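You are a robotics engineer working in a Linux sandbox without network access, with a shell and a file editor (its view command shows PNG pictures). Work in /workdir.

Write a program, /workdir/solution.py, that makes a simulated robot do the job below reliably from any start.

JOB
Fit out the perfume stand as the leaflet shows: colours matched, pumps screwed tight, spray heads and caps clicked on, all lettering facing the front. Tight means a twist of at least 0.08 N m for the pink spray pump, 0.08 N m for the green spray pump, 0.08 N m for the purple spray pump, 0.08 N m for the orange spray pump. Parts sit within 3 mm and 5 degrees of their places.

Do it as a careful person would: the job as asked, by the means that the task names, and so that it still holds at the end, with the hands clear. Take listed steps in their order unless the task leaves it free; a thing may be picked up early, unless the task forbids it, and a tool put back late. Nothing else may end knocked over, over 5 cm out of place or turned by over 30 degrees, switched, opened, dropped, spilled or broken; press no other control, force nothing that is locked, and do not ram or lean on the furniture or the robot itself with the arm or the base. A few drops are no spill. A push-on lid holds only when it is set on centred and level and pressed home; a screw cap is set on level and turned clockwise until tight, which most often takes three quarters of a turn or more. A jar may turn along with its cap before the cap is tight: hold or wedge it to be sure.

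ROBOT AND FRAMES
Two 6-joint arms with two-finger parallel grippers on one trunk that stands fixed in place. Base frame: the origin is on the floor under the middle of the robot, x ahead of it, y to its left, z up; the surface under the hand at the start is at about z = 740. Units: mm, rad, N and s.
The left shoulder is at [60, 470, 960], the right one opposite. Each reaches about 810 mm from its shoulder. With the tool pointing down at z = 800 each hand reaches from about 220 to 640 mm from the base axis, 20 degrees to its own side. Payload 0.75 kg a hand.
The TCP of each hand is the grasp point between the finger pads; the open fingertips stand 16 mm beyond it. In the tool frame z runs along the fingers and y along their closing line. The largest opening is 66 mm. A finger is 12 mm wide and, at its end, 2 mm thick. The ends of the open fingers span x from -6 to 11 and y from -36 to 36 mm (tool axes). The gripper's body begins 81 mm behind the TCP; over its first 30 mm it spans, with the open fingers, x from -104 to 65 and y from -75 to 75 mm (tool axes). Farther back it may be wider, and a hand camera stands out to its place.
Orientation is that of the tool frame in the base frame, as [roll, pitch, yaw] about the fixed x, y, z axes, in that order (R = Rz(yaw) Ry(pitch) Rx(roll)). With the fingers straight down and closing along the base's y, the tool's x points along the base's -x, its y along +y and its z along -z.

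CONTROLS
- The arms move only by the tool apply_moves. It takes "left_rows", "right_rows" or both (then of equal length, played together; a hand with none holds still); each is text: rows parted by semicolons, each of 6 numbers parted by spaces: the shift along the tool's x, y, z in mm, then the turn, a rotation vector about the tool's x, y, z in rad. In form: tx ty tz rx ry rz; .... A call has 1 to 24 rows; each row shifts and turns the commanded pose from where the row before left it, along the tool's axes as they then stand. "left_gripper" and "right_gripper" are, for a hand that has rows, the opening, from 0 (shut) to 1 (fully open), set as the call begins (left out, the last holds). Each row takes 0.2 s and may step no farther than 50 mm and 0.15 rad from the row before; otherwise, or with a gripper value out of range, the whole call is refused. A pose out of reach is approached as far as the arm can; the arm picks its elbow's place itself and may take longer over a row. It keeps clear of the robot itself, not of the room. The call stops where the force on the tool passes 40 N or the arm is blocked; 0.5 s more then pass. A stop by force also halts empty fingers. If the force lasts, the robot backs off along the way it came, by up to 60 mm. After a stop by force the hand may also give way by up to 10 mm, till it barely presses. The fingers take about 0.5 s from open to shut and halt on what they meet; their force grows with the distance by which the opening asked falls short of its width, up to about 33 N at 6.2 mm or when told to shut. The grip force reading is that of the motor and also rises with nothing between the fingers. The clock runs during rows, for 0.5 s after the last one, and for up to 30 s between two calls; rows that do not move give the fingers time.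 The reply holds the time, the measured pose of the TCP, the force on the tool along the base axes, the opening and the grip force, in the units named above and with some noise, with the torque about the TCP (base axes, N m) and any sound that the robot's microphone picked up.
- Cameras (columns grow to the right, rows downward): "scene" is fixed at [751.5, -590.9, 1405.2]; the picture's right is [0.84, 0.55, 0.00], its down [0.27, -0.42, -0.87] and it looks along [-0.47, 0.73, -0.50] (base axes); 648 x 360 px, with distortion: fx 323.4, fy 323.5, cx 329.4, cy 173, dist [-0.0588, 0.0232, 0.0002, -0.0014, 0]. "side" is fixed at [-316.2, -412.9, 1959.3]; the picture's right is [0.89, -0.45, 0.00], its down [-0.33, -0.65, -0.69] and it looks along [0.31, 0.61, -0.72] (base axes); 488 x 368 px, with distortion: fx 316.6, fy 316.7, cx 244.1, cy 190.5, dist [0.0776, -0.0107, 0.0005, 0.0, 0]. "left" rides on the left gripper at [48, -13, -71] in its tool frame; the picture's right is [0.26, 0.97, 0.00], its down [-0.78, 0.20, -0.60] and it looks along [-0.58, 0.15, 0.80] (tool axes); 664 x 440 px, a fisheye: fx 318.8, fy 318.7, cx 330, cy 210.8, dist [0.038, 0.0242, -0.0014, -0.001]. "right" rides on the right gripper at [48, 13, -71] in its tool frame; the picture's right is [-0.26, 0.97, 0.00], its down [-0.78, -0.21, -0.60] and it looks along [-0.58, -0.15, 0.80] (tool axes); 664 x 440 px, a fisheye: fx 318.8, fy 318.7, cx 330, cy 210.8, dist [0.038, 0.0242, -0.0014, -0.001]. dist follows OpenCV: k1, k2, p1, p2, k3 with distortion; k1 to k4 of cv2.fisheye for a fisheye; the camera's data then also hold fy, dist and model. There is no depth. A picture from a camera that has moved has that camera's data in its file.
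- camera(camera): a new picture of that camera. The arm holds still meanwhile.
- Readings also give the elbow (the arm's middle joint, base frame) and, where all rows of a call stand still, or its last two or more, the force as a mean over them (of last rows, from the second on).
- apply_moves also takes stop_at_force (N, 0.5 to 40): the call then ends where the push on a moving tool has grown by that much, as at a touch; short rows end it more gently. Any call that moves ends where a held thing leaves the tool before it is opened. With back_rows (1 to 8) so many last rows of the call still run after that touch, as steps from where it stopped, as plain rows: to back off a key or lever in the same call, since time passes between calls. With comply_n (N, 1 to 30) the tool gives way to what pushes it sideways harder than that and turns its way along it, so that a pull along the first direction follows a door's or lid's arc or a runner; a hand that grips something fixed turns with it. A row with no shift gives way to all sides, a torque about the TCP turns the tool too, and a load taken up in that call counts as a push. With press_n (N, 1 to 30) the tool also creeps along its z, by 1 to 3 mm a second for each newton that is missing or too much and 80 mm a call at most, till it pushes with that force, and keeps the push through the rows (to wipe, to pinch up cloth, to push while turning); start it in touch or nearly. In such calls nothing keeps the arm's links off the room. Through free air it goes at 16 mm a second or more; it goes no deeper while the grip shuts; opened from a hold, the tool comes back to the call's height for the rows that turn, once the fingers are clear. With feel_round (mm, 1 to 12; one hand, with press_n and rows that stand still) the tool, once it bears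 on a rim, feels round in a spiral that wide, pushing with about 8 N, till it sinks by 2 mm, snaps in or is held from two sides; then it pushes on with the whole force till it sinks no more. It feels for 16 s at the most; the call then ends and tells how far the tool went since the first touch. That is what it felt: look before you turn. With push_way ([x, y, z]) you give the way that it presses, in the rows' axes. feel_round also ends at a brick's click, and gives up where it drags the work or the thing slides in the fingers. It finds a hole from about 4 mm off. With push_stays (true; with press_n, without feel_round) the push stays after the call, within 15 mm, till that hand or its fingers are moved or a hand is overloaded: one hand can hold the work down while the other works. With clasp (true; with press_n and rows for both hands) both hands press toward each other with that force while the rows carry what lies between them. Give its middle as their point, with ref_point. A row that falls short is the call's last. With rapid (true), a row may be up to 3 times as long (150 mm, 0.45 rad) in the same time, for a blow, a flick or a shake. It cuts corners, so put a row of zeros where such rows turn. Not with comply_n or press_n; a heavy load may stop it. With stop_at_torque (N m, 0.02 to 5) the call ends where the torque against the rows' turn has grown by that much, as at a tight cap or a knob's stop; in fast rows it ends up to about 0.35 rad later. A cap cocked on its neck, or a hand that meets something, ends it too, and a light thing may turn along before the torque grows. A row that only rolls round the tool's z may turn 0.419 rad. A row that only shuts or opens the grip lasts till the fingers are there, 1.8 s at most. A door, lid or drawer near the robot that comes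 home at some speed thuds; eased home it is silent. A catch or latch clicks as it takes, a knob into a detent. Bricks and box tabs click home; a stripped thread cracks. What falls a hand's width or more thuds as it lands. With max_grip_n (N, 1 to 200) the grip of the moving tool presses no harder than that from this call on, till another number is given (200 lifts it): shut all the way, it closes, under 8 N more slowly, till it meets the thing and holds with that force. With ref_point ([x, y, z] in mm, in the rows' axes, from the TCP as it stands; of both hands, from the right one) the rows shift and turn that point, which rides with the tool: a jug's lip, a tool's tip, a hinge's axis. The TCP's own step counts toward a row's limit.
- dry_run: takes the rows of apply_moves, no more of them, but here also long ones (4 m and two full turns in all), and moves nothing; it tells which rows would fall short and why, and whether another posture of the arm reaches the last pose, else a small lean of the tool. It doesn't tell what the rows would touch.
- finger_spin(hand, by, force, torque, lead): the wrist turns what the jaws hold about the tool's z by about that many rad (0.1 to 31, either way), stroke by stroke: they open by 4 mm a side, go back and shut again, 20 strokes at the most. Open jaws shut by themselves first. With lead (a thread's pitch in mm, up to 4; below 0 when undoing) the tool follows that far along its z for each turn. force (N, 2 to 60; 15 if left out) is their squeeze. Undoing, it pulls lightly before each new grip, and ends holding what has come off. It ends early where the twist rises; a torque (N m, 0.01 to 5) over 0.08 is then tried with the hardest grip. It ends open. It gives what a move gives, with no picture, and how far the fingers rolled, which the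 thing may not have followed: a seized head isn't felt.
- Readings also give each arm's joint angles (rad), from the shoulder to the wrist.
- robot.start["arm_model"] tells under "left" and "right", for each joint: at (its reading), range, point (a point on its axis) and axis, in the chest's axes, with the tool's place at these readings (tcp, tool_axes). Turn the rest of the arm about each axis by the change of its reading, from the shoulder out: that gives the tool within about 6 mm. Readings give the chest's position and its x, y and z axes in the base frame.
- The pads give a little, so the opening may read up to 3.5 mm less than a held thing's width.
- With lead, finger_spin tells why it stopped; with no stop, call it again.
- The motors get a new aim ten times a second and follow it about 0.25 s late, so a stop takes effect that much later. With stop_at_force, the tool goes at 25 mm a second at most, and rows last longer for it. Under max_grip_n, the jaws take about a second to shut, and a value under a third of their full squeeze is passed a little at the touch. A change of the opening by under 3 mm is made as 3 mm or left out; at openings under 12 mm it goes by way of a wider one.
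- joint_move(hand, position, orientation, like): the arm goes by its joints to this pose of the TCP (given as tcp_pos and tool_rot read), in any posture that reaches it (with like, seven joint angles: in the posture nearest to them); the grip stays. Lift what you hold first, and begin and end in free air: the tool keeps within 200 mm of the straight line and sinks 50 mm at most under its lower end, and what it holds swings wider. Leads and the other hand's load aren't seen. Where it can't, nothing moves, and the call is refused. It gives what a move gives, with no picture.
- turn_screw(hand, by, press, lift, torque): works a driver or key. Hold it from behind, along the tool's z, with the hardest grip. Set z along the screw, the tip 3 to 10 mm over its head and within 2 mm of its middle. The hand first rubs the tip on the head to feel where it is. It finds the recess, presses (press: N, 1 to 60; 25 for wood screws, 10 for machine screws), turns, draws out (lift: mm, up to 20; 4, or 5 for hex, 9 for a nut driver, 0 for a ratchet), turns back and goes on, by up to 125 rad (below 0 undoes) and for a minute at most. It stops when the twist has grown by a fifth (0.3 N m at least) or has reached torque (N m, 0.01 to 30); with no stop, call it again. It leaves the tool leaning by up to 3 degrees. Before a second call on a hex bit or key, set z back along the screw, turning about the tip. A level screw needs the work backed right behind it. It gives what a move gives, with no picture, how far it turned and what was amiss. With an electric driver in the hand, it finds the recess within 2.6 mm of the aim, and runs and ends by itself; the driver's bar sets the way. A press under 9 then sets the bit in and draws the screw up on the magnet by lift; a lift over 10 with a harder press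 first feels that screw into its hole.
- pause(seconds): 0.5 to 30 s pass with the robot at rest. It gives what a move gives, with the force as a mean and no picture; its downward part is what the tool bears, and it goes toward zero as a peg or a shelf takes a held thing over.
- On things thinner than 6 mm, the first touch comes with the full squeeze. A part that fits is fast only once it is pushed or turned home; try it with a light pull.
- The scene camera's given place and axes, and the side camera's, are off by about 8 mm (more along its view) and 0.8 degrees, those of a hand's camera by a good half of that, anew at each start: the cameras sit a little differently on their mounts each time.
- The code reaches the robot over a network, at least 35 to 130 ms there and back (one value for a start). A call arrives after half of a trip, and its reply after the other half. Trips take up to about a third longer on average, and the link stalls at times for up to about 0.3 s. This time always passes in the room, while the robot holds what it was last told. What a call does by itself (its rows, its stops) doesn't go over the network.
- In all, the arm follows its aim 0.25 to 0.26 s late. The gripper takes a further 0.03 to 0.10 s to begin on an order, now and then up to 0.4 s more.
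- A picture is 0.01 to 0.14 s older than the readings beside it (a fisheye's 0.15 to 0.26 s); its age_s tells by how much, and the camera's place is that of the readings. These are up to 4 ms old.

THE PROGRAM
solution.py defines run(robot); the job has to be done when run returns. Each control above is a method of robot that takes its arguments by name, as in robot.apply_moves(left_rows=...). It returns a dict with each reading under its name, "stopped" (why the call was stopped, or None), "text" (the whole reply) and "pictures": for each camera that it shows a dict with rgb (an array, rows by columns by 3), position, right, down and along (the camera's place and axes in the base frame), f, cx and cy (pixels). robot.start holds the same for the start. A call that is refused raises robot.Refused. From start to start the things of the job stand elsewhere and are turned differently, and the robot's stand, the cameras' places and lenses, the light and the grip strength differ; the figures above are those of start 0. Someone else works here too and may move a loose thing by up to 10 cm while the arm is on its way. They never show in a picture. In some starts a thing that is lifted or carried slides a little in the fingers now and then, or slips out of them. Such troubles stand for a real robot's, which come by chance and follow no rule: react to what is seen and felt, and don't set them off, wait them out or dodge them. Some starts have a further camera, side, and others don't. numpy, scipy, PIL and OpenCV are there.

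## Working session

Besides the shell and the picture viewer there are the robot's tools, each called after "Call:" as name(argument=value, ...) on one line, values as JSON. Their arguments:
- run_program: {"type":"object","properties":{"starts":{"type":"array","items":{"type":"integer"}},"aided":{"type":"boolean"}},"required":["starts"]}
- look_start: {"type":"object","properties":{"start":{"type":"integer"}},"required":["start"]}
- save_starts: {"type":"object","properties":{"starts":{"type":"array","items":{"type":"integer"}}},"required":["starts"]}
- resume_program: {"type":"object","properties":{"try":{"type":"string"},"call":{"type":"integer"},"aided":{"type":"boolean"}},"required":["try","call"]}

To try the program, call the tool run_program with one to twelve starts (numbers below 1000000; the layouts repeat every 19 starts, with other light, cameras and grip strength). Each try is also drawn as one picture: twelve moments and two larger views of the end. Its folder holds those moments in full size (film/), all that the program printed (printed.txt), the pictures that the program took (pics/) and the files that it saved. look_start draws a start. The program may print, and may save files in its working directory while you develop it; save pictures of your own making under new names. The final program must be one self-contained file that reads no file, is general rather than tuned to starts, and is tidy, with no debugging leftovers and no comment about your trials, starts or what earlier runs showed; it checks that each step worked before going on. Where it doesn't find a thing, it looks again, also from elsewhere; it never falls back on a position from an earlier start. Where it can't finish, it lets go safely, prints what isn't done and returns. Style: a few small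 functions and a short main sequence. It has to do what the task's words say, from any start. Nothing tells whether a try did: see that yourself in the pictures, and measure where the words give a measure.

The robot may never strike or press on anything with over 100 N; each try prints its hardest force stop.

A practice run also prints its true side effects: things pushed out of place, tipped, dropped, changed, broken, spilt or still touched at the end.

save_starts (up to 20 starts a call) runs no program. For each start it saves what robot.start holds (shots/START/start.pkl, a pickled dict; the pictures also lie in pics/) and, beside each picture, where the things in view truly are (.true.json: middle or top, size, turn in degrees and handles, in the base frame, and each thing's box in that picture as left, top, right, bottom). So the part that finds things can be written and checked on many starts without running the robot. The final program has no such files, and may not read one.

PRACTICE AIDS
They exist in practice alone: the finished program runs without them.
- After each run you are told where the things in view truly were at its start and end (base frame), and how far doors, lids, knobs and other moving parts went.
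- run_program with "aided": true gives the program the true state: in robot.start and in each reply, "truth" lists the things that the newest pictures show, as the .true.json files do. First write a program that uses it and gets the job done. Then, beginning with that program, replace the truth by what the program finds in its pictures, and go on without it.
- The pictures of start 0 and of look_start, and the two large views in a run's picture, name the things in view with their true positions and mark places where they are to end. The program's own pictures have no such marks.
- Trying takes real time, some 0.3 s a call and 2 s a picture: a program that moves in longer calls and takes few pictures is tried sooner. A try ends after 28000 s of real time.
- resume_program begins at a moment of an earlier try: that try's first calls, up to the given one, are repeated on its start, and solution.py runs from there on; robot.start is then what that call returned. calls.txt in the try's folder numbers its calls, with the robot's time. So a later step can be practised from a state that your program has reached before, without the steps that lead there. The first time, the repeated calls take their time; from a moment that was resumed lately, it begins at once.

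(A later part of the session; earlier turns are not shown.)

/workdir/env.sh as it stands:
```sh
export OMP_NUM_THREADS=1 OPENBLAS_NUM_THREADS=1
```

```bash
cd /workdir && cat src/e_*.py src/f_*.py
```

```text
# ---------------------------------------------------------------- the parts and how they look

COLOURS = ('pink', 'green', 'purple', 'orange')
STEPS = ('bottle', 'pump', 'head', 'cap', 'slab', 'plate')
ROUND, PLATE_FORMS = STEPS[1:4], STEPS[4:]
POCKET = {colour: shift(*middle - 20 * Z) for colour, middle in zip(COLOURS, POCKETS)}
RING = np.column_stack([f(np.arange(32) * np.pi / 16) for f in (np.cos, np.sin, np.zeros_like)])


def drum(radius, low, high, bevel=0.0):
    return np.vstack([r * RING + z * Z for r, z in ((radius - bevel, low), (radius, low + bevel),
                                                    (radius, high - bevel), (radius - bevel, high))])


def block(x, y, low, high, bevel=0.0):
    half, signs = np.array([x, y, (high - low) / 2]), np.array(list(itertools.product((-1, 1), repeat=3)))
    return np.vstack([signs * (half - bevel * (1 - axis)) for axis in np.eye(3)]) + (low + high) / 2 * Z


# Convex pieces of each kind of part, and whether they are painted. The front is towards -y.
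# A slab is the name plate when it has fallen flat; its upper edge is then towards -y.
PIECES = {
    'bottle': [(block(15.9, 15.9, 0, 58.2, 1.3), True), (drum(7.5, 58.2, 70, 0.8), False)],
    'pump': [(drum(12.3, 0, 2), True), (drum(9.6, 2, 14.8, 0.7), True), (drum(5, 14.8, 17.8), True),
             (drum(1.9, 17.8, 27, 0.3), False), (drum(3.2, -11, 0), False), (drum(1.5, -48, -11), False)],
    'head': [(drum(6.2, 0, 14.2, 0.5), True)],
    'cap': [(drum(13.1, 0, 39.4, 1.0), True)],
    'slab': [(block(60, 11, 0, 3), True)],
    'plate': [(block(60, 1.5, 0, 22), True)],
}
PLATE_IN_SLAB = frame(np.pi / 2 * X, (0, 11, 1.5))


def outlines(view, pose, pieces, spacing=3.0):
    """Points and tangents on each piece's outline that no other piece hides, and the outlines in pixels."""
    eye = carry(inv(pose), view.eye[:3, 3])
    chains, polygons = [], []
    for corners, _ in pieces:
        ahead = unit(corners.mean(0) - eye)
        across = unit(np.cross(ahead, (0.6, 0.7, 0.1)))
        flat = (corners - eye) @ np.array([across, np.cross(ahead, across)]).T / ((corners - eye) @ ahead)[:, None]
        hull = cv2.convexHull((flat * 320).astype(np.float32), clockwise=True, returnPoints=False)[:, 0]
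        loop = np.r_[hull, hull[0]]
        length = np.r_[0, np.cumsum(norm(np.diff(flat[loop], axis=0), axis=1))] * 320
        at = np.linspace(0, length[-1], int(length[-1] / spacing) + 6, endpoint=False)
        side = np.searchsorted(length, at, 'right') - 1
        edges = corners[loop[side + 1]] - corners[loop[side]]
        points = corners[loop[side]] + edges * ((at - length[side]) / np.diff(length)[side])[:, None]
        chains.append((points, unit(edges)))
        polygons.append(view.project(carry(pose, points)).astype(np.float32))
    seen = []
    for i, (points, tangents) in enumerate(chains):
        keep = np.ones(len(points), bool)
        for j, (corners, painted) in enumerate(pieces):
            low, high = corners[:, 2].min(), corners[:, 2].max()
            behind = (eye[2] > high) if pieces[i][0][:, 2].mean() > high else (eye[2] < low)
            if j != i and not (behind and painted != pieces[i][1]):
                keep &= np.array([cv2.pointPolygonTest(polygons[j], tuple(map(float, p)), True) < -1.5 for p in polygons[i]])
        seen.append((points[keep], tangents[keep]))
    return seen, polygons


# Name, range of hue, least saturation and least brightness. Later lines overrule earlier ones.
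TINTS = (('glare', 0, 360, -1, 240), ('glare', 170, 350, 0.09, 200), ('wood', 24, 60, 0.13, 0), ('gold', 35, 56, 0.43, 0),
         ('pink', 315, 365, 0.24, 0), ('green', 85, 170, 0.24, 0), ('purple', 245, 298, 0.24, 0),
         ('orange', 5, 23, 0.42, 0), ('orange', 5, 31, 0.62, 0), ('orange', 5, 35, 0.43, 215))
PALE_TINTS = (('wood', 45, 90, 0.06, 0), ('green', 125, 185, 0.12, 0), ('purple', 260, 297, 0.12, 0), ('pink', 297, 355, 0.08, 0))
LABEL = {name: i for i, name in enumerate([*COLOURS, 'gold', 'wood', 'grey', 'glare', 'hidden'])}


def sorted_by_tint(colours, white, tints, otherwise):
    hue, saturation, value = np.moveaxis(cv2.cvtColor((colours / white).astype(np.float32), cv2.COLOR_RGB2HSV), -1, 0)
    labels, brightness = np.full(hue.shape, LABEL[otherwise], np.uint8), colours.max(-1)
    saturation[saturation * value < 7] = 0
    for name, low, high, least, dimmest in tints:
        labels[((hue - low) % 360 < high - low) & (saturation > least) & (brightness > dimmest)] = LABEL[name]
    return labels


def labels_of(colours, white):
    """Sorts pixels by hue and saturation. Overexposed ones have lost the camera's colour cast."""
    labels = sorted_by_tint(colours, white, TINTS, 'grey')
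    return np.where(labels == LABEL['glare'], sorted_by_tint(colours, 1, PALE_TINTS, 'glare'), labels)


def white_of(views, stand):
    """The colour that the grey top of the stand has in these pictures."""
    grid = carry(stand, level_grid(np.arange(-115, 115, 3), np.r_[-38, -35, -22, -18, -14, -10, 34, 38], 0))
    colours = np.vstack([image[free] for image, free in (view.from_above(grid) for view in views)])
    return np.median(colours / colours.mean(1, keepdims=True), 0)


def paint_edge(view, colour, painted):
    def strength(profile):
        labels = labels_of(profile, view.arm.white)
        own, other = labels == LABEL[colour], (labels < LABEL['wood']) & (labels != LABEL[colour])
        inside, outside = own[:, :-8] | own[:, 2:-6], own[:, 8:]
        shining = (labels[:, :-8] == LABEL['glare']) & (labels[:, 8:] != LABEL['glare'])
        gate = np.select([outside, inside, shining], [0.1, 1, 0.7], 0.3) if painted else np.where(own[:, :-8], 0.1, 0.6)
        return np.minimum(any_edge(profile), 0.25 + 0.2 * any_edge(profile)) * gate * ~other[:, :-8]
    return strength


def part_edges(views, colour, *models):
    return lambda pose, reach: [Edges(view, pose, points, tangents, paint_edge(view, colour, painted), reach)
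                                for view in views for pieces in models
                                for (points, tangents), (_, painted) in zip(outlines(view, pose, pieces)[0], pieces)
                                if len(points)]


def patch(xs, zs, y):
    return np.array([(x, y, z) for x in xs for z in zs])


def disc(radius):
    return np.vstack([RING[::4] * 0.2, RING[::2] * 0.5, RING[1::2] * 0.75, RING]) * radius


# What tells apart the poses of a part that have the same outline: the step from one such pose to the next and
# their number; then the place, facing and size of the mark (a label, an opening or lettering), and its contrast.
Mark = collections.namedtuple('Mark', 'step count points facing size contrast')
MARKS = {'bottle': Mark(frame(np.pi / 2 * Z), 4, patch(np.linspace(-9, 9, 6), [23, 26, 29, 41, 45, 49], -15.9), -Y, 20, 0),
         'pump': Mark(np.eye(4), 1, disc(9), -Z, 0, 1),
         'head': Mark(frame(np.pi * X, 14.2 * Z), 2, disc(4), -Z, 8, 0.1),
         'cap': Mark(frame(np.pi * X, 39.4 * Z), 2, disc(10), -Z, 20, 0.14),
         'slab': Mark(frame(np.pi * Z), 2, carry(PLATE_IN_SLAB, patch(range(-45, 46), range(14, 18), 1.5)), Z, 8, 0.008),
         'plate': Mark(frame(np.pi * Z), 2, patch(range(-45, 46), [10.5, 12, 13.5, 15], -1.5), -Y, 8, 0.008)}


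class Part:
    """A loose part. Its pose is None until it has been seen."""

    def __init__(self, kind, colour):
        self.colour, self.name = colour, '%s %s' % (colour, kind)
        self.pose, self.last, self.handle, self.fitted, self.inspected = None, None, None, False, False
        self.searches, self.mishaps, self.moves, self.turned, self.tight = 0, 0, 0, 0.0, False
        self.take_form(kind)

    def take_form(self, kind):
        self.kind, self.pieces, self.mark, self.evidence = kind, PIECES[kind], MARKS[kind], np.zeros(MARKS[kind].count)
        self.corners = np.vstack([corners for corners, _ in self.pieces])
        self.top = [(block(60, 1.5, 9, 22), True)] if kind == 'plate' else self.pieces[:4]
        self.body = np.vstack([corners for corners, painted in self.top if painted])

    def done(self):
        return self.fitted and (self.tight or self.kind != 'pump')

    def solids(self):
        return [] if self.pose is None else [carry(self.pose, corners) for corners, _ in self.pieces]

    def middle(self):
        return carry(self.pose, self.body.mean(0))

    def alike(self):
        return [self.pose @ np.linalg.matrix_power(self.mark.step, k) for k in range(self.mark.count)]


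# ---------------------------------------------------------------- finding parts

WORKSPACE = np.array([(170, -560, TABLE + 2), (760, 600, TABLE + 84)])
TRAY_TOP, RACK_TOP, VOXEL = 748.0, 801.0, 4.0


def votes(views, points):
    """For each label and point, in how many pictures the point falls on that label."""
    counts = np.zeros((len(LABEL), len(points)), np.float32)
    for view in views:
        counts[view.labels_at(view.project(points)), np.arange(len(points))] += 1
    return counts


def nearest_views(views, point, count=10):
    """The closest of the pictures that show a point."""
    seeing = [view for view in views if view.labels_at(view.project(point)) != LABEL['hidden']]
    return sorted(seeing, key=lambda view: norm(view.eye[:3, 3] - point))[:count]


def outside(solids, points):
    """How far points lie outside the nearest of some convex solids."""
    faces = [ConvexHull(corners).equations for corners in solids]
    return np.min([(points @ face[:, :3].T + face[:, 3]).max(1) for face in faces], 0, initial=99)


def voxels(low, high, step):
    return np.stack(np.meshgrid(*[np.arange(a, b, step) for a, b in zip(low, high)]), -1).reshape(-1, 3)


def trust_for(colour):
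    """How much each label says about a colour. Glare and other colours may merely hide it."""
    return np.array([{colour: 1, 'wood': 1, 'grey': 1, 'hidden': 0}.get(name, 0.4) for name in LABEL])


def coloured(counts, colour):
    return counts[LABEL[colour]] > 0.45 * trust_for(colour) @ counts + 0.6


def clumps(points, radius, count):
    """The middles of the largest heaps of points, seen from above."""
    middles = []
    while len(points) > 2 and len(middles) < count:
        tree = cKDTree(points[:, :2])
        near, far = (tree.query_ball_point(points[:, :2], r, return_length=True) for r in (radius, 2 * radius))
        densest = points[np.argmax(near - 0.3 * far)]
        heap = norm(points[:, :2] - densest[:2], axis=1) < 1.3 * radius
        middles.append(points[heap].mean(0))
        points = points[norm(points[:, :2] - middles[-1][:2], axis=1) > 1.5 * radius]
    return middles


def postures(kind):
    """The ways in which a part may stand or lie, with the heights of its origin, leaving out those that look alike."""
    floors = np.array([TABLE, TRAY_TOP, STAND_TOP])
    if kind in PLATE_FORMS:
        return [(frame(rad(yaw) * Z), np.r_[floors, TRAY_TOP + 8] if kind == 'slab' else floors) for yaw in range(0, 180, 3)]
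    standing = range(0, 90, 15) if kind == 'bottle' else [0]
    lying = range(0, 360, 20) if kind == 'pump' else range(0, 180, 15)
    tipped = frame(rad(99 if kind == 'pump' else 90) * X)
    radius = -carry(tipped, PIECES[kind][0][0])[:, 2].min()
    return ([(frame(rad(yaw) * Z), [RACK_TOP] if kind == 'pump' else floors) for yaw in standing]
            + [(frame(rad(yaw) * Z) @ tipped, floors + radius) for yaw in lying])


def likeness(views, part, pose, body, moves=np.zeros((1, 3))):
    """For each move of a pose: how much more of the part's colour lies just inside its outline than just outside."""
    total, weight = np.zeros(len(moves)), np.zeros(len(moves))
    colour = np.array([{part.colour: 1, 'glare': 0.4}.get(name, 0) for name in LABEL])
    trust = trust_for(part.colour)
    body, middle = carry(pose, body), carry(pose, body.mean(0))
    for view in views:
        hull = cv2.convexHull(view.project(body).astype(np.float32))[:, 0]
        loop = np.vstack([hull, hull[:1]])
        length = np.r_[0, np.cumsum(norm(np.diff(loop, axis=0), axis=1))]
        rim = np.column_stack([np.interp(np.arange(36) * length[-1] / 36, length, side) for side in loop.T])
        out = unit(np.roll(rim, -1, 0) - np.roll(rim, 1, 0))[:, ::-1] * [1, -1]
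        rim = rim + (view.project(middle + moves) - view.project(middle))[:, None]
        for gap in np.array([1, 1.5]) + np.array([0.1, 0.3]) * cv2.contourArea(hull) / length[-1]:
            inner, outer = view.labels_at(rim - gap * out), view.labels_at(rim + gap * out)
            seen = trust[inner] * (outer != LABEL['hidden'])
            total, weight = total + (seen * (colour[inner] - colour[outer])).sum(1), weight + seen.sum(1)
    return total / (weight + 20)


def guesses(views, part, points):
    """For each heap of coloured points, the pose in which a part looks most like it. The best comes first."""
    found, size = [], np.ptp(part.body, axis=0).max()
    span = np.linspace(-1, 1, 9) * min(4 + size / 5, 16)
    for middle in clumps(points, size / 2, 10):
        near, tries = nearest_views(views, middle, 8), []
        for turn, heights in postures(part.kind):
            pose = shift(*(middle - carry(turn, part.body.mean(0)))[:2], heights[0]) @ turn
            moves = np.array(list(itertools.product(span, span, np.subtract(heights, heights[0]))))
            scores = likeness(near, part, pose, part.body, moves)
            tries.append((scores.max(), shift(*moves[scores.argmax()]) @ pose))
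        found.append(max(tries, key=lambda guess: guess[0]))
    return [pose for _, pose in sorted(found, key=lambda guess: -guess[0])]


def top_faces(part, pose):
    """A bottle's upper face. It keeps its colour in pictures in which the sides mirror the table."""
    heights = part.body @ pose[2, :3].round()
    return [part.body[heights > heights.max() - 2]] if part.kind == 'bottle' else []


def resemblance(views, part, pose):
    """Above 1 where the pictures clearly show a part at a pose."""
    least = 0.27 if part.kind == 'plate' else 0.42
    return max(likeness(views, part, pose, body)[0] for body in [part.body] + top_faces(part, pose)) / least


def slid_lengthwise(views, pose):
    """Moves the name plate to where the yellow of its upper edge ends. Its outline hardly tells that."""
    slides, steps = np.arange(-16, 16.1, 0.5), 0
    for view, end in itertools.product(views, (1, -1)):
        image, free = view.from_above(carry(pose, np.add.outer(slides, (59 * end, 61 * end))[..., None] * X + 22 * Z))
        steps += free.all(1) * np.maximum((image[:, 0] - image[:, 1]) @ [1, 1, -2], 0)
    return pose @ shift(slides[np.argmax(steps - 0.01 * abs(slides))])


def refine(views, part, pose, reaches=(10, 7, 5, 3, 2, 2)):
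    """Fits a part's outline to the pictures. Gives the pose and the number of points that then lie on edges."""
    tilt, pieces = (0.002, part.top) if abs(pose[2, 2]) > 0.99 else (0.08 if part.kind == 'pump' else 0.01, part.pieces)
    models = [pieces] + [[(face, True), pieces[1]] for face in top_faces(part, pose)]
    tilts = (0.001, 0.05) if part.kind == 'slab' else (tilt, tilt)
    pose, edges, _ = fit(part_edges(views, part.colour, *models), pose, [*tilts, 0.12, 4, 4, 1.5], reaches,
                         frame(yaw_of(pose) * Z, carry(pose, part.body.mean(0))))
    return slid_lengthwise(views, pose) if part.kind == 'plate' else pose, sum(marks.hits().sum() for marks in edges)


def reversals(part, pose):
    """The poses of a lying part that only its unpainted pieces tell apart."""
    turns = {'bottle': 2, 'pump': 18}.get(part.kind, 1) if pose[2, 2] < 0.5 else 1
    middle = shift(*carry(pose, part.body.mean(0)))
    return [middle @ frame(2 * np.pi * i / turns * Z) @ inv(middle) @ pose for i in range(turns)]


def sighting(views, part, kind, points):
    """Looks for a part in one form. Gives the number of its outline's points that lie on edges, the form and the pose."""
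    part.take_form(kind)
    for guess in guesses(views, part, points)[:2]:
        near = nearest_views(views, carry(guess, part.body.mean(0)), 8)
        pose = max((refine(near[:5], part, pose, (8, 5, 3)) for pose in reversals(part, guess)), key=lambda found: found[1])[0]
        pose, hits = refine(near, part, pose)
        DBG.append((part.name, kind, round(resemblance(near, part, pose), 2), hits, len(near)))
        if resemblance(near, part, pose) > 1:
            return hits, kind, pose
    return -1, kind, None


def recognise(views, part, points):
    """Gives a part the pose at which the pictures show it, or None. Once it has been handled, the name plate may lie flat."""
    forms = PLATE_FORMS if part.kind in PLATE_FORMS and part.moves else [part.kind]
    _, kind, part.pose = max((sighting(views, part, kind, points) for kind in forms), key=lambda found: found[0])
    part.take_form(kind)
    if part.pose is not None:
        part.searches, part.evidence = 0, expectation(part)


def mottling(part, light):
    """How uneven the light is over a part's mark. Letters make it ripple along the name plate."""
    if part.kind in PLATE_FORMS:
        along = light.reshape(-1, 4).mean(1)
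        return np.median(abs(gaussian_filter1d(along, 1) - gaussian_filter1d(along, 4)))
    plane = np.c_[part.mark.points, np.ones(len(light))]
    return np.std(light - plane @ np.linalg.lstsq(plane, light, rcond=None)[0])


def mark_shows(view, part, pose):
    """From -1 to 1: how surely a picture shows a part's mark where this pose has it."""
    points = carry(pose, part.mark.points)
    towards = view.eye[:3, 3] - points.mean(0)
    facing = unit(towards) @ pose[:3, :3] @ part.mark.facing
    pixels = view.project(points)
    labels = view.labels_at(pixels)
    if facing < 0.2 or (labels == LABEL['hidden']).mean() > 0.1:
        return 0
    weight, own = min(facing * part.mark.size * 27 / norm(towards), 1) ** 2, labels == LABEL[part.colour]
    if part.kind == 'bottle':
        label = part.mark.points[:, 2] > 35
        return weight * own[~label].mean() ** 2 * (1 - 2 * own[label].mean())
    light = np.log(sample(view.image, pixels[None])[0].mean(1) + 10)
    return weight * (own.mean() > 0.35) * np.clip(2 * mottling(part, light) / part.mark.contrast - 2, -(part.kind != 'slab'), 1)


def in_front(view, part, solids):
    """Those solids that may hide a part in a picture."""
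    return [solid for solid in solids if norm(solid.mean(0) - view.eye[:3, 3]) < norm(part.middle() - view.eye[:3, 3])]


def turn_right_way(views, part, others):
    """Adds what the pictures tell about a part's mark, and takes the likeliest look-alike pose. Tells if that is another."""
    for view in views:
        clear = view.past(in_front(view, part, others))
        part.evidence += [mark_shows(clear, part, pose) for pose in part.alike()]
    best = np.argmax(part.evidence + 0.01 * (np.arange(part.mark.count) == 0))
    part.pose, part.evidence = part.alike()[best], np.roll(part.evidence, -best)
    return best > 0


def expectation(part):
    """Before a mark is seen: standing parts are likely upright, and a plate likely faces the robot.

    A slab that shows no lettering lies face down, and has likely kept its heading as it fell.
    """
    if part.kind == 'slab':
        return np.array([pose[:3, 0] @ part.last[:3, 0] / 4 for pose in part.alike()])
    likely = {'plate': -X / 4, 'bottle': 0 * X}.get(part.kind, -Z / 2)
    return np.array([pose[:3, :3] @ part.mark.facing @ likely for pose in part.alike()])


def find_parts(views, parts, known, low=WORKSPACE[0], high=WORKSPACE[1]):
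    """Looks for parts, the largest first. Known are the solids that they cannot be in, by colour."""
    points = voxels(np.maximum(low, WORKSPACE[0]), np.minimum(high, WORKSPACE[1]), VOXEL)
    counts = votes(views, points)
    for colour in {part.colour for part in parts}:
        left, taken = points[coloured(counts, colour)], list(known.get(colour, []))
        left = left[outside(known[None], left) > 3]
        for part in sorted((part for part in parts if part.colour == colour), key=lambda part: -ConvexHull(part.body).volume):
            clear = [view.past(taken) for view in views]
            left = left[coloured(votes(clear, left), colour)]
            recognise(clear, part, left)
            taken += part.solids()


def find_leaflet(views):
    """The leaflet as a flight of solids. Its dark print lies on a plane that leans away from the robot."""
    points = voxels((380, -520, TABLE + 30), (900, 620, TABLE + 290), 6.0)
    seen, dark = np.zeros((2, len(points)))
    for view in views:
        light, pixels = view.image.mean(2), view.project(points)
        ink = light < 0.7 * cv2.morphologyEx(light, cv2.MORPH_CLOSE, np.ones((25, 25)))
        column, row = np.clip(pixels + 0.5, 0, np.subtract(light.shape[::-1], 1)).astype(int).T
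        seen, dark = seen + view.free[row, column], dark + view.free[row, column] * ink[row, column]
    points = points[(dark > 0.7 * seen + 1) & (points[:, 2] > TABLE + 85)]
    planes = [frame(rad(yaw) * Z, TABLE * Z) @ frame(rad(20) * Y) for yaw in range(-30, 31)]
    depths = [np.sort(carry(inv(plane), points)[:, 0]) for plane in planes]
    crowds = np.array([np.searchsorted(d, d + 8) - np.searchsorted(d, d - 8) for d in depths])
    if not crowds.size or crowds.max() < 30:
        return []
    i, j = np.unravel_index(crowds.argmax(), crowds.shape)
    local = carry(inv(planes[i]), points)
    print_on = np.sort(local[abs(local[:, 0] - depths[i][j]) < 8, 1])
    first = np.argmax(np.searchsorted(print_on, print_on + 410) - np.arange(len(print_on)))
    side = print_on[(print_on >= print_on[first]) & (print_on < print_on[first] + 410)]
    foot = frame(yaw_of(planes[i]) * Z) @ shift(depths[i][j] / np.cos(rad(20)), (side[0] + side[-1]) / 2)
    DBG.append((crowds.max(), len(points), side[-1] - side[0]))
    half = 235 - (side[-1] - side[0] - 380) / 2
    return [carry(foot, block(70 - 0.18 * z, half, TABLE, TABLE + z + 15) + (64 + 0.18 * z) * X) for z in range(0, 300, 15)]


def bare_table(views):
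    """Spots with room round them where the pictures show the bare table."""
    grid = level_grid(np.arange(200, 700, 5.0), np.arange(-450, 551, 5.0), TABLE)
    seen, bare = np.zeros((2, *grid.shape[:2]))
    for view in views:
        labels, light = view.labels_at(view.project(grid)), view.from_above(grid)[0].mean(2)
        bare += np.isin(labels, [LABEL['wood'], LABEL['glare']]) & (light > 0.6 * np.percentile(view.image.mean(2), 85))
        seen += labels != LABEL['hidden']
    spare = 5 * cv2.distanceTransform(np.pad(bare > 0.5 * seen + 0.5, 1).astype(np.uint8), cv2.DIST_L2, 5)[1:-1, 1:-1]
    spots = []
    for point in sorted(grid[spare > 28], key=lambda point: abs(point[1])):
        if all(norm(point - other) > 35 + abs(point[1]) / 5 for other in spots):
            spots.append(point)
    return spots
```

```bash
cd /workdir && sed -n 28,140p src/j_*.py
```

```text
    return pivot @ frame(-side * PLATE_TIP * Y) @ inv(pivot)


def seat_of(bench, part):
    """Where a part belongs: in the stand, or on the bottle of its colour."""
    height, *way = SEATS[part.kind]
    base = bench.stand @ (shift(*SLOT) if part.kind == 'plate' else POCKET[part.colour])
    if part.kind in ROUND and bench.parts['bottle', part.colour].fitted:
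        base = bench.parts['bottle', part.colour].pose
    pose = base @ shift(z=height)
    return Place([pose @ tipping(side) for side in (1, -1)] if part.kind == 'plate' else spun(part, pose), *way)


def resting_poses(part, spots):
    """Poses of a part on bare spots of the table. The long name plate reaches from one spot to another."""
    if part.kind in PLATE_FORMS:
        return [frame(np.arctan2(*(b - a)[1::-1]) * Z, (a + b) / 2) for a, b in itertools.permutations(spots, 2) if 65 < norm(b - a) < 100]
    yaws, middle = rad(np.arange(0, 360, 30)), part.body.mean(0) * Z
    standing = [frame(yaw * Z) for yaw in {'bottle': yaws, 'pump': []}.get(part.kind, [0])]
    side_up = np.round(np.arctan2(part.pose[2, 0], part.pose[2, 1]) / (np.pi / 2)) * np.pi / 2
    lying = [frame(yaw * Z) @ frame(rad(100.5 if part.kind == 'pump' else 90) * X) @ frame(side_up * Z) for yaw in yaws
             if part.kind == 'pump' or part.pose[2, 2] < 0.5]
    return [shift(*spot - carry(turn, middle) * [1, 1, 0] - carry(turn, part.corners)[:, 2].min() * Z) @ turn
            for spot in spots for turn in standing + lying]


def rests_for(bench, part, room):
    """Places to set a part down in between: on the bare table, or in the rack."""
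    rests = [Place(spun(part, pose), 0, 0, [5 if part.kind == 'plate' else 2]) for pose in resting_poses(part, bench.bare)
             if room.gap(room.wide, shift(z=TRAY_TOP + 8), carry(pose, part.corners[::3]) * [1, 1, 0]) > 0]
    holes = [hole for hole in bench.holes if part.kind == 'pump' and room.gap(room.tight, shift(*hole), 5 * RING) > -5
             and (part is bench.held or norm(hole - part.pose[:3, 3]) > 15)]
    return rests + [Place(spun(part, shift(*hole)), 48, 11, [2]) for hole in holes]


def place_costs(arms, part, handle, grasps, place, room):
    """For each arm and grasp, the cost at each of a place's poses. A hand that leans far seldom gets a part to click."""
    poses, opening = np.array(place.poses), handle.width + 2 * handle.spare
    level = carry(poses[0], part.body)[:, 2].min() + 0.3
    tools = (poses[None] @ grasps[:, None]).reshape(-1, 4, 4)
    costs = hand_costs(arms, tools, room, opening, level, max(place.entry + 25, 50))
    return (costs + 10 * (len(place.forces) > 1) * (tools[:, 2, 2] > -0.55)).reshape(len(arms), len(grasps), -1)


def plan(bench, part):
    """The arm, the grasp and the place for the next move of a part. After mishaps, chance helps to choose others."""
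    handles, back = HANDLES[part.kind], BRUSH * bench.stand[:3, 1] * (part.kind == 'plate')
    room = Room(bench.floor - 4, bench.furniture() + [solid + back for solid in bench.solids(part)])
    grasps, extras = map(np.array, zip(*(grasps_of(part.kind, handle) for handle in handles)))
    extras = extras[:, None] + np.random.default_rng(part.moves).uniform(0, 0.6 * min(part.mishaps, 3), (2, extras.shape[1]))

    def costs(place):
        return np.array([place_costs(bench.arms, part, *way, place, room) for way in zip(handles, grasps)])

    start = Place(spun(part, part.pose, range(-40, 41, 10)), 48 * (part.kind == 'pump' and part.pose[2, 2] > 0.9), 0, [])
    index, goal = first_leg(lambda place: (costs(place).min(-1) + extras / 2).ravel(),
                            start, start if part.kind == 'slab' else seat_of(bench, part), rests_for(bench, part, room))
    if goal is None:
        lose(part, 'cannot be carried to its place')
    i, j, k = np.unravel_index(index, extras.shape)
    part.pose, pose = (place.poses[costs(place)[i, j, k].argmin()] for place in (start, goal))
    part.handle = handles[i]
    return bench.arms[j], grasps[i, k], goal._replace(poses=[pose])


def reach_round(bench, arm, tool, part):
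    """Lowers the open fingers round a part."""
    opening, slack = part.handle.width + 2 * part.handle.spare, 1.8 if part.kind == 'bottle' else 1
    bench.move(arm, shift(z=bench.clearance(tool, max(opening, arm.opening), 20)) @ tool, opening, rest=1)
    for _ in range(4):
        miss = arm.descend(tool, part.handle.depth * Z, 1.3)
        if norm(miss[:2]) < 2.5 * slack and abs(miss[2]) < 2.2 * slack:
            return
        if miss[2] > 7.5:
            break
        bench.rise(arm, 30)
    raise Blocked('the %s hand did not get to its place' % arm.side)


def squeeze(arm, part, force):
    arm.grip(0, 6, max_grip_n=force)
    note('grip', arm.opening, arm.reply[arm.side + '_gripper_force'])
    if not -2.5 < arm.opening - part.handle.width < 1.5:
        if part.kind in PLATE_FORMS:
            lose(part, 'does not lie as it seemed to')
        raise Trouble('the fingers did not close well on the ' + part.name)


def hold_of(arm, pose, grasp):
    """A part's pose in the hand that has closed on it. The fingers centre it and turn it square to themselves."""
    off = inv(arm.tool()) @ pose @ grasp
    return frame(turn_of(off) * Y, off[:3, 3] * [1, 0, 1]) @ inv(grasp)


def pick(bench, arm, part, grasp):
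    """Takes a part and lifts it clear."""
    views = bench.look_along(arm, part.pose @ grasp, carry(part.pose, part.body))
    if locate(bench, part, views) or any(other.pose is None and not other.searches for other in bench.parts.values()):
        raise Trouble('things are not as they seemed')
    reach_round(bench, arm, part.pose @ grasp, part)
    if part.kind == 'slab':  # Its edges are so low that the fingertips have to touch what it lies on.
        arm.push(arm.tool()[2, 3] - part.handle.height, 3)
    squeeze(arm, part, part.handle.force)
    bench.held, bench.hold, bench.slid = part, hold_of(arm, part.pose, grasp), False
    bench.rise(arm)


def let_go(bench, arm):
    part = bench.held
    arm.relax()
    bench.held, part.pose = None, part.pose if part.fitted else arm.tool() @ bench.hold
    part.last, part.inspected = part.pose, False
    arm.grip(part.handle.width + (3.6 if part.kind == 'plate' and part.fitted else 2 * part.handle.spare))
```

```bash
cd /workdir && cat src/h_*.py; cat show.py; cat build.sh; cat exp/lim.py
```

```text
# ---------------------------------------------------------------- the bench: moving about and looking

def down(heading=0.0, pitch=0.0, roll=0.0, at=(0, 0, 0)):
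    """A pose with the fingers down and the camera looking along the heading."""
    return frame(heading * Z, at) @ frame(-pitch * Y) @ frame(roll * X) @ frame(np.pi * Y)


def gaze(point, distance, heading, pitch, roll=0.0):
    """A tool pose from which the camera sees a point clear of the fingers."""
    return down(heading, pitch, roll, point) @ shift(0.24 * distance - 48, 0, 71 - distance)


def leaning(arm, point, angle):
    """A turn about a point that tips a hand above it back towards the shoulder."""
    return frame(rad(angle) * np.cross(unit((point - arm.shoulder) * [1, 1, 0]), Z), point)


class Bench:
    """The arms and all that is known about the things on the table."""

    def __init__(self, robot):
        self.arms = [Arm(robot, side) for side in ('left', 'right')]
        self.parts = {(kind, colour): Part(kind, colour) for kind in STEPS[:4] for colour in COLOURS}
        self.parts['plate', 'gold'] = Part('plate', 'gold')
        self.stand, self.fixtures, self.views, self.holes, self.bare = None, [BASE_PLATE], [], [], []
        self.floor, self.out, self.upsets = TABLE + 85, set(self.arms), 0
        self.held, self.hold, self.slid = None, None, False

    def solids(self, *without):
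        return [solid for part in self.parts.values() if part not in without for solid in part.solids()]

    def furniture(self):
        return self.fixtures + ([] if self.stand is None else [carry(self.stand, block(120, 42.5, -30, 0))])

    def room(self, *without):
        return Room(self.floor, self.furniture() + self.solids(self.held, *without))

    def load(self):
        return None if self.held is None else carry(self.hold, self.held.corners[::5])

    def ready_for(self, part):
        """Tells whether all is in place that goes in before a part."""
        return part.kind not in ROUND or self.parts[STEPS[STEPS.index(part.kind) - 1], part.colour].done()

    def shift_stand(self, pose):
        """Takes a new pose of the stand, and moves what is in it along."""
        for part in self.parts.values():
            if part.fitted:
                part.pose = pose @ inv(self.stand) @ part.pose
        self.stand = pose

    def park(self, arm):
        if arm in self.out:
            arm.follow(route(arm, down(at=(290, 500 * arm.sign, 1020)), self.room(), arm.opening, self.load()))
            self.out.remove(arm)

    def move(self, arm, goal, opening=None, rest=0):
        """Takes a hand to a pose, with the other one out of its way."""
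        for other in self.out - {arm}:
            self.park(other)
        self.out.add(arm)
        path = route(arm, goal, self.room(), max(arm.opening, opening or 0), self.load())
        last = path[-2] if len(path) > 1 else arm.joints
        path = [*path[:-1], (last + 3 * path[-1]) / 4, path[-1]]
        arm.follow(path, rest, **({} if opening is None else {arm.side + '_gripper': opening / OPEN}))

    def clearance(self, tool, opening, least):
        """How far above a pose the hand is clear of everything."""
        return max(least, -float(self.room().headroom(tool, opening, self.load())))

    def rise(self, arm, least=20):
        """Lifts a hand straight up until it is clear, or as far as it reaches."""
        tool = arm.tool()
        goals = [shift(z=up) @ tool for up in np.linspace(self.clearance(tool, arm.opening, least), 0, 9)]
        arm.line(next((goal for goal in goals if arm.reaches(goal, -0.04)), tool), 10)

    def usable(self, arm, poses):
        """Those of some poses that a hand can safely take."""
        poses = np.array(poses)
        poses = poses[arm.reaches(poses, 0.04)]
        return poses[self.room().headroom(poses, OPEN if self.held is None else arm.opening, self.load()) > 0]

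    def look(self, arm, poses):
        """A picture from the first of these poses that the hand can get to, or None."""
        for pose in self.usable(arm, poses)[:4]:
            try:
                self.move(arm, pose, OPEN if self.held is None else None, rest=2)
            except NoWay:
                continue
            return self.picture(arm)

    def picture(self, arm):
        view = View(arm)
        view.load = [] if self.held is None else [carry(arm.tool() @ self.hold, corners) for corners, _ in self.held.pieces]
        return view

    def share_seen(self, arm, tool, points):
        """The share of some points that a hand's camera would see from a pose, with the fingers open."""
        view = next(view for view in self.views if view.arm is arm)
        return (view.labels_at(view.lens(carry(inv(tool @ arm.mount()), points))) != LABEL['hidden']).mean()

    def look_along(self, arm, tool, points=None):
        """Two pictures of the place that a tool pose aims at, from its left and its right, with some points in sight."""
        inward, views = unit((arm.shoulder - tool[:3, 3]) * [1, 1, 0]), []
        for side in (1, -1):
            poses = [shift(*up * Z + pull * inward) @ tool @ shift(-ahead, side * aside, -back)
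                     for pull in (0, 25, 60) for back in (55, 75, 100, 130) for aside, ahead, up in SIDE_STEPS]
            if points is not None:
                poses.sort(key=lambda pose: -min(round(5 * self.share_seen(arm, pose, points) - 0.3), 5))
            views.append(self.look(arm, poses))
        if not any(views):
            raise NoWay('the %s hand cannot look there' % arm.side)
        return [view for view in views if view]

    def circle(self, arm, centre, stations):
        """Pictures of a place from many sides. A station is a turn, a pitch, a roll and a distance."""
        bearing = np.arctan2(*(centre - arm.shoulder)[1::-1])
        views = [self.look(arm, [leaning(arm, centre, lean) @ gaze((0, 0, 0), distance + more, bearing + rad(turn), rad(pitch), rad(roll))
                                 for more in (0, 30, 60, 120) for lean in range(0, 50, 5)]) for turn, pitch, roll, distance in stations]
        return [view for view in views if view]

    def overview(self, arm, height):
        """Pictures of this arm's half of the table."""
        views = [self.look(arm, [down(rad(heading) * arm.sign, rad(pitch), 0, (x, y * arm.sign, height))])
                 for x, y, pitch, heading in OVERVIEW]
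        return [view for view in views if view]

    def nearest_arm(self, point):
        return min(self.arms, key=lambda arm: norm(arm.shoulder - point))


SIDE_STEPS = ((28, 15, 0), (28, 15, 25), (28, 0, 20), (28, -15, 0), (10, 30, 10), (10, -10, 0), (15, 0, 45))
OVERVIEW = ((230, 400, 0, 0), (390, 390, 12, 10), (390, 220, 12, 0), (230, 230, 0, 0), (230, 60, 0, 0), (360, 50, 12, -15))
STATIONS = ((0, 0, 0, 290), (60, 0, 0, 230), (100, 0, 20, 250), (45, 30, 0, 270),
            (0, 35, 0, 300), (-45, 25, 0, 260), (-100, 0, -20, 250), (-60, 0, 0, 230))


def calibrate_on_stand(bench):
    """Finds the stand and calibrates both arms on it."""
    for height in (1000, 1060):
        bench.views = [view for arm in bench.arms for view in bench.overview(arm, height)]
        sightings = [found for found in map(spot_stand, bench.views) if found]
        if sightings:
            break
    else:
        raise Trouble('the stand is not to be seen')
    bench.stand = max(sightings, key=lambda found: found[1][1].hits().sum())[0]
    stand_marks = [edges for _, marks in sightings for edges in marks]
    finger_marks = [finger_edges(view) for view in bench.views]
    bench.stand = calibrate(bench.arms, bench.stand, stand_marks, finger_marks)
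    for arm in bench.arms[::-1]:
        for view in bench.circle(arm, bench.stand[:3, 3], STATIONS):
            bench.views.append(view)
            found = spot_stand(view, bench.stand) or spot_stand(view)
            stand_marks += found[1] if found else []
        bench.stand = calibrate(bench.arms, bench.stand, stand_marks, finger_marks)
    for view in bench.views:
        view.place()
    for arm in bench.arms:
        arm.white = white_of([view for view in bench.views if view.arm is arm], bench.stand)


def add_holders(bench):
    """The pumps' rack and the plate's holder, which lie under those parts."""
    pumps = [bench.parts['pump', colour].pose for colour in COLOURS]
    bench.holes = [np.r_[pose[:2, 3], RACK_TOP] for pose in pumps if pose is not None and pose[2, 2] > 0.9]
    if len(bench.holes) > 1:
        a, b = max(itertools.combinations(bench.holes, 2), key=lambda pair: norm(pair[0] - pair[1]))
        rack = frame(np.arctan2(*(b - a)[1::-1]) * Z, (a + b) / 2 * [1, 1, 0])
        bench.fixtures.append(carry(rack, block(157 - norm(b - a) / 2, 15, TABLE, RACK_TOP)))
    if bench.parts['plate', 'gold'].pose is not None:
        bench.fixtures.append(carry(bench.parts['plate', 'gold'].pose, block(66, 9, -9, 9)))


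def survey(bench):
    """Finds everything on the table."""
    calibrate_on_stand(bench)
    bench.fixtures += find_leaflet(bench.views)
    bench.bare = bare_table(bench.views)
    identify(bench, bench.views, list(bench.parts.values()))
    search(bench)
    add_holders(bench)
    bench.floor = TABLE
# show.py run part mm view... : crops round a part with its believed outline and the labels
from dev import *
PAL=np.array([(180,100,255),(0,200,0),(200,0,130),(0,128,255),(0,215,255),(140,180,210),(110,110,110),(255,255,255),(0,0,0)],'u1')
def loadw(run):
    D,arms,views=load(run)
    for a,w in zip(arms.values(),D['white']): a.white=w
    return D,arms,views
def tiles(D,views,name,mm,ids,size=300,pose=None):
    col,kind=name.split();p=Part(kind,col);ims=[];lab=[]
    for i in ids:
        v=views[i];d=D['views'][i]
        P=pose if pose is not None else (v.arm.tool(v.joints)@d['hold'] if d['held']==name else d['poses'][name][0])
        if P is None: P=next(x['poses'][name][0] for x in D['views'][i::-1]+D['views'][i:] if x['poses'][name][0] is not None)
        p.pose=P
        im=draw(v,part_edges([v],col,p.pieces)(P,2),2)
        ims.append(crop(v,p.middle(),mm,size,im,2));cv2.putText(ims[-1],str(i),(3,14),0,.5,(0,0,255),1)
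        v.labels_at(np.zeros(2));L=PAL[np.where(v.free>0,v.labels['all'],8)]
        lab.append(crop(v,p.middle(),mm,size,L))
    return np.vstack([np.hstack(ims),np.hstack(lab)])
if __name__=='__main__':
    rows=[]
    for spec in sys.argv[1:]:
        run,name,mm,ids=spec.split(':');D,arms,views=loadw(run);rows.append(tiles(D,views,name.replace('_',' '),float(mm),list(map(int,ids.split(',')))))
    W=max(r.shape[1] for r in rows)
    cv2.imwrite('v/show.png',np.vstack([np.pad(r,((0,0),(0,W-r.shape[1]),(0,0))) for r in rows]))
#!/bin/sh
# build.sh final | dev [extra files]
cd /workdir
if [ "$1" = final ]; then cat src/*.py | grep -v -E '^\s*(note\(|DBG\.)' > solution.py
else shift; cat src/*.py exp/log.py "$@" > solution.py; fi
python -m py_compile solution.py && wc -l solution.py
LIMIT = 2200
```

```bash
cd /workdir && . ./env.sh && timeout 200 python show.py 033_start237:purple_bottle:60:66,67,68,70,71,78,79 && grep -n "purple bottle" runs/033_start237/trace.txt | cut -c1-200 | head -40
```

```text
3:c59 t107 v28 identify purple bottle ([571.29 248.74 755.68] [ 0.76 -0.65  0.  ]) [ 0.    0.   -8.24 -9.32]
68:c141 t272 v45 inspect purple bottle False [ 0.    0.   -8.24 -9.32]
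69:c143 t277 v46 inspect purple bottle True [ 0.    0.   -9.24 -9.32]
71:c143 t277 v46 TRANSFER purple bottle left lean [20.21 20.  ] False [350.   74.1 755.9]
72:c147 t288 v48 locate purple bottle [ 0.09 -0.52 -0.98] [-0.98 -0.   -0.56] 1.59
78:c156 t304 v49 hold purple bottle [ 0.51  1.54 -0.24] [  0.85 -17.17   0.38] [0.26 0.31 0.11 0.14 0.17 0.01 0.15 0.16 0.02] 168 31.50
79:c158 t306 v50 hold purple bottle [ 0.47  1.53 -0.11] [  0.8  -17.09   0.42] [0.25 0.32 0.1  0.15 0.26 0.11 0.14 0.16 0.01] 165 31.50
82:c160 t309 v50 TROUBLE the purple bottle does not go into its rest 
83:c165 t316 v51 hold purple bottle [-1.12  0.57  0.13] [0.08 1.86 0.85] [0.16 0.13 0.04 0.09 0.15 0.06 0.13 0.13 0.08] 165 31.50
84:c167 t317 v52 hold purple bottle [-1.16  0.61  0.34] [0.14 2.09 0.86] [0.16 0.12 0.05 0.09 0.15 0.05 0.14 0.13 0.08] 166 31.50
87:c169 t320 v52 TROUBLE the purple bottle does not go into its rest 
88:c174 t327 v53 hold purple bottle [-0.34  0.98  8.86] [-0.   -1.1   0.62] [0.17 0.09 0.08 0.07 0.01 0.08 0.27 0.21 0.17] 166 31.50
89:c176 t328 v54 hold purple bottle [-0.36  1.02 10.23] [ 0.12 -1.16  0.37] [0.16 0.   0.06 0.03 0.   0.09 0.28 0.26 0.25] 163 31.50
92:c191 t354 v59 identify purple bottle ([367.73  25.67 756.8 ] [ 0. -1. -0.]) [ 0.05  0.    0.   -5.  ]
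112:c222 t401 v67 inspect purple bottle True [ 0.84  0.    0.   -5.56]
114:c222 t401 v67 TRANSFER purple bottle right lean [30.19 60.  ] False [305.  40. 740.]
115:c227 t417 v69 locate purple bottle [-0.73 -0.96 -2.59] [-0.93  0.63 -0.01] 2.06
121:c237 t438 v70 hold purple bottle [ 0.39 -0.18  1.12] [ 0.07 -3.09 -0.35] [0.73] 209 31.50
127:c244 t446 v70 TRANSFER purple bottle left lean [14.72 15.  ] True [479.35  30.44 750.22]
128:c249 t459 v72 locate purple bottle [0.86 0.33 0.56] [-0.04  0.03  0.11] 1.99
133:c260 t478 v74 hold purple bottle [0.06 0.21 0.06] [-0.41  0.17  0.09] [0.86] 394 31.50
135:c262 t480 v75 hold purple bottle [ 0.04 -0.04 -0.12] [0.12 0.09 0.16] [0.9] 198 31.50
141:c274 t493 v77 hold purple bottle [-0.03  0.06  0.08] [-0.19 -0.17 -0.18] [0.86] 394 31.50
143:c276 t496 v78 hold purple bottle [ 0.02 -0.07 -0.04] [0.19 0.16 0.18] [0.9] 197 31.50
151:c287 t508 v79 stack purple bottle [ 0.74 -0.2   1.95] 0.95 0.95 162
292:c523 t890 v121 stack purple bottle [ 0.56 -0.03  0.46] 0.89 0.89 182
```

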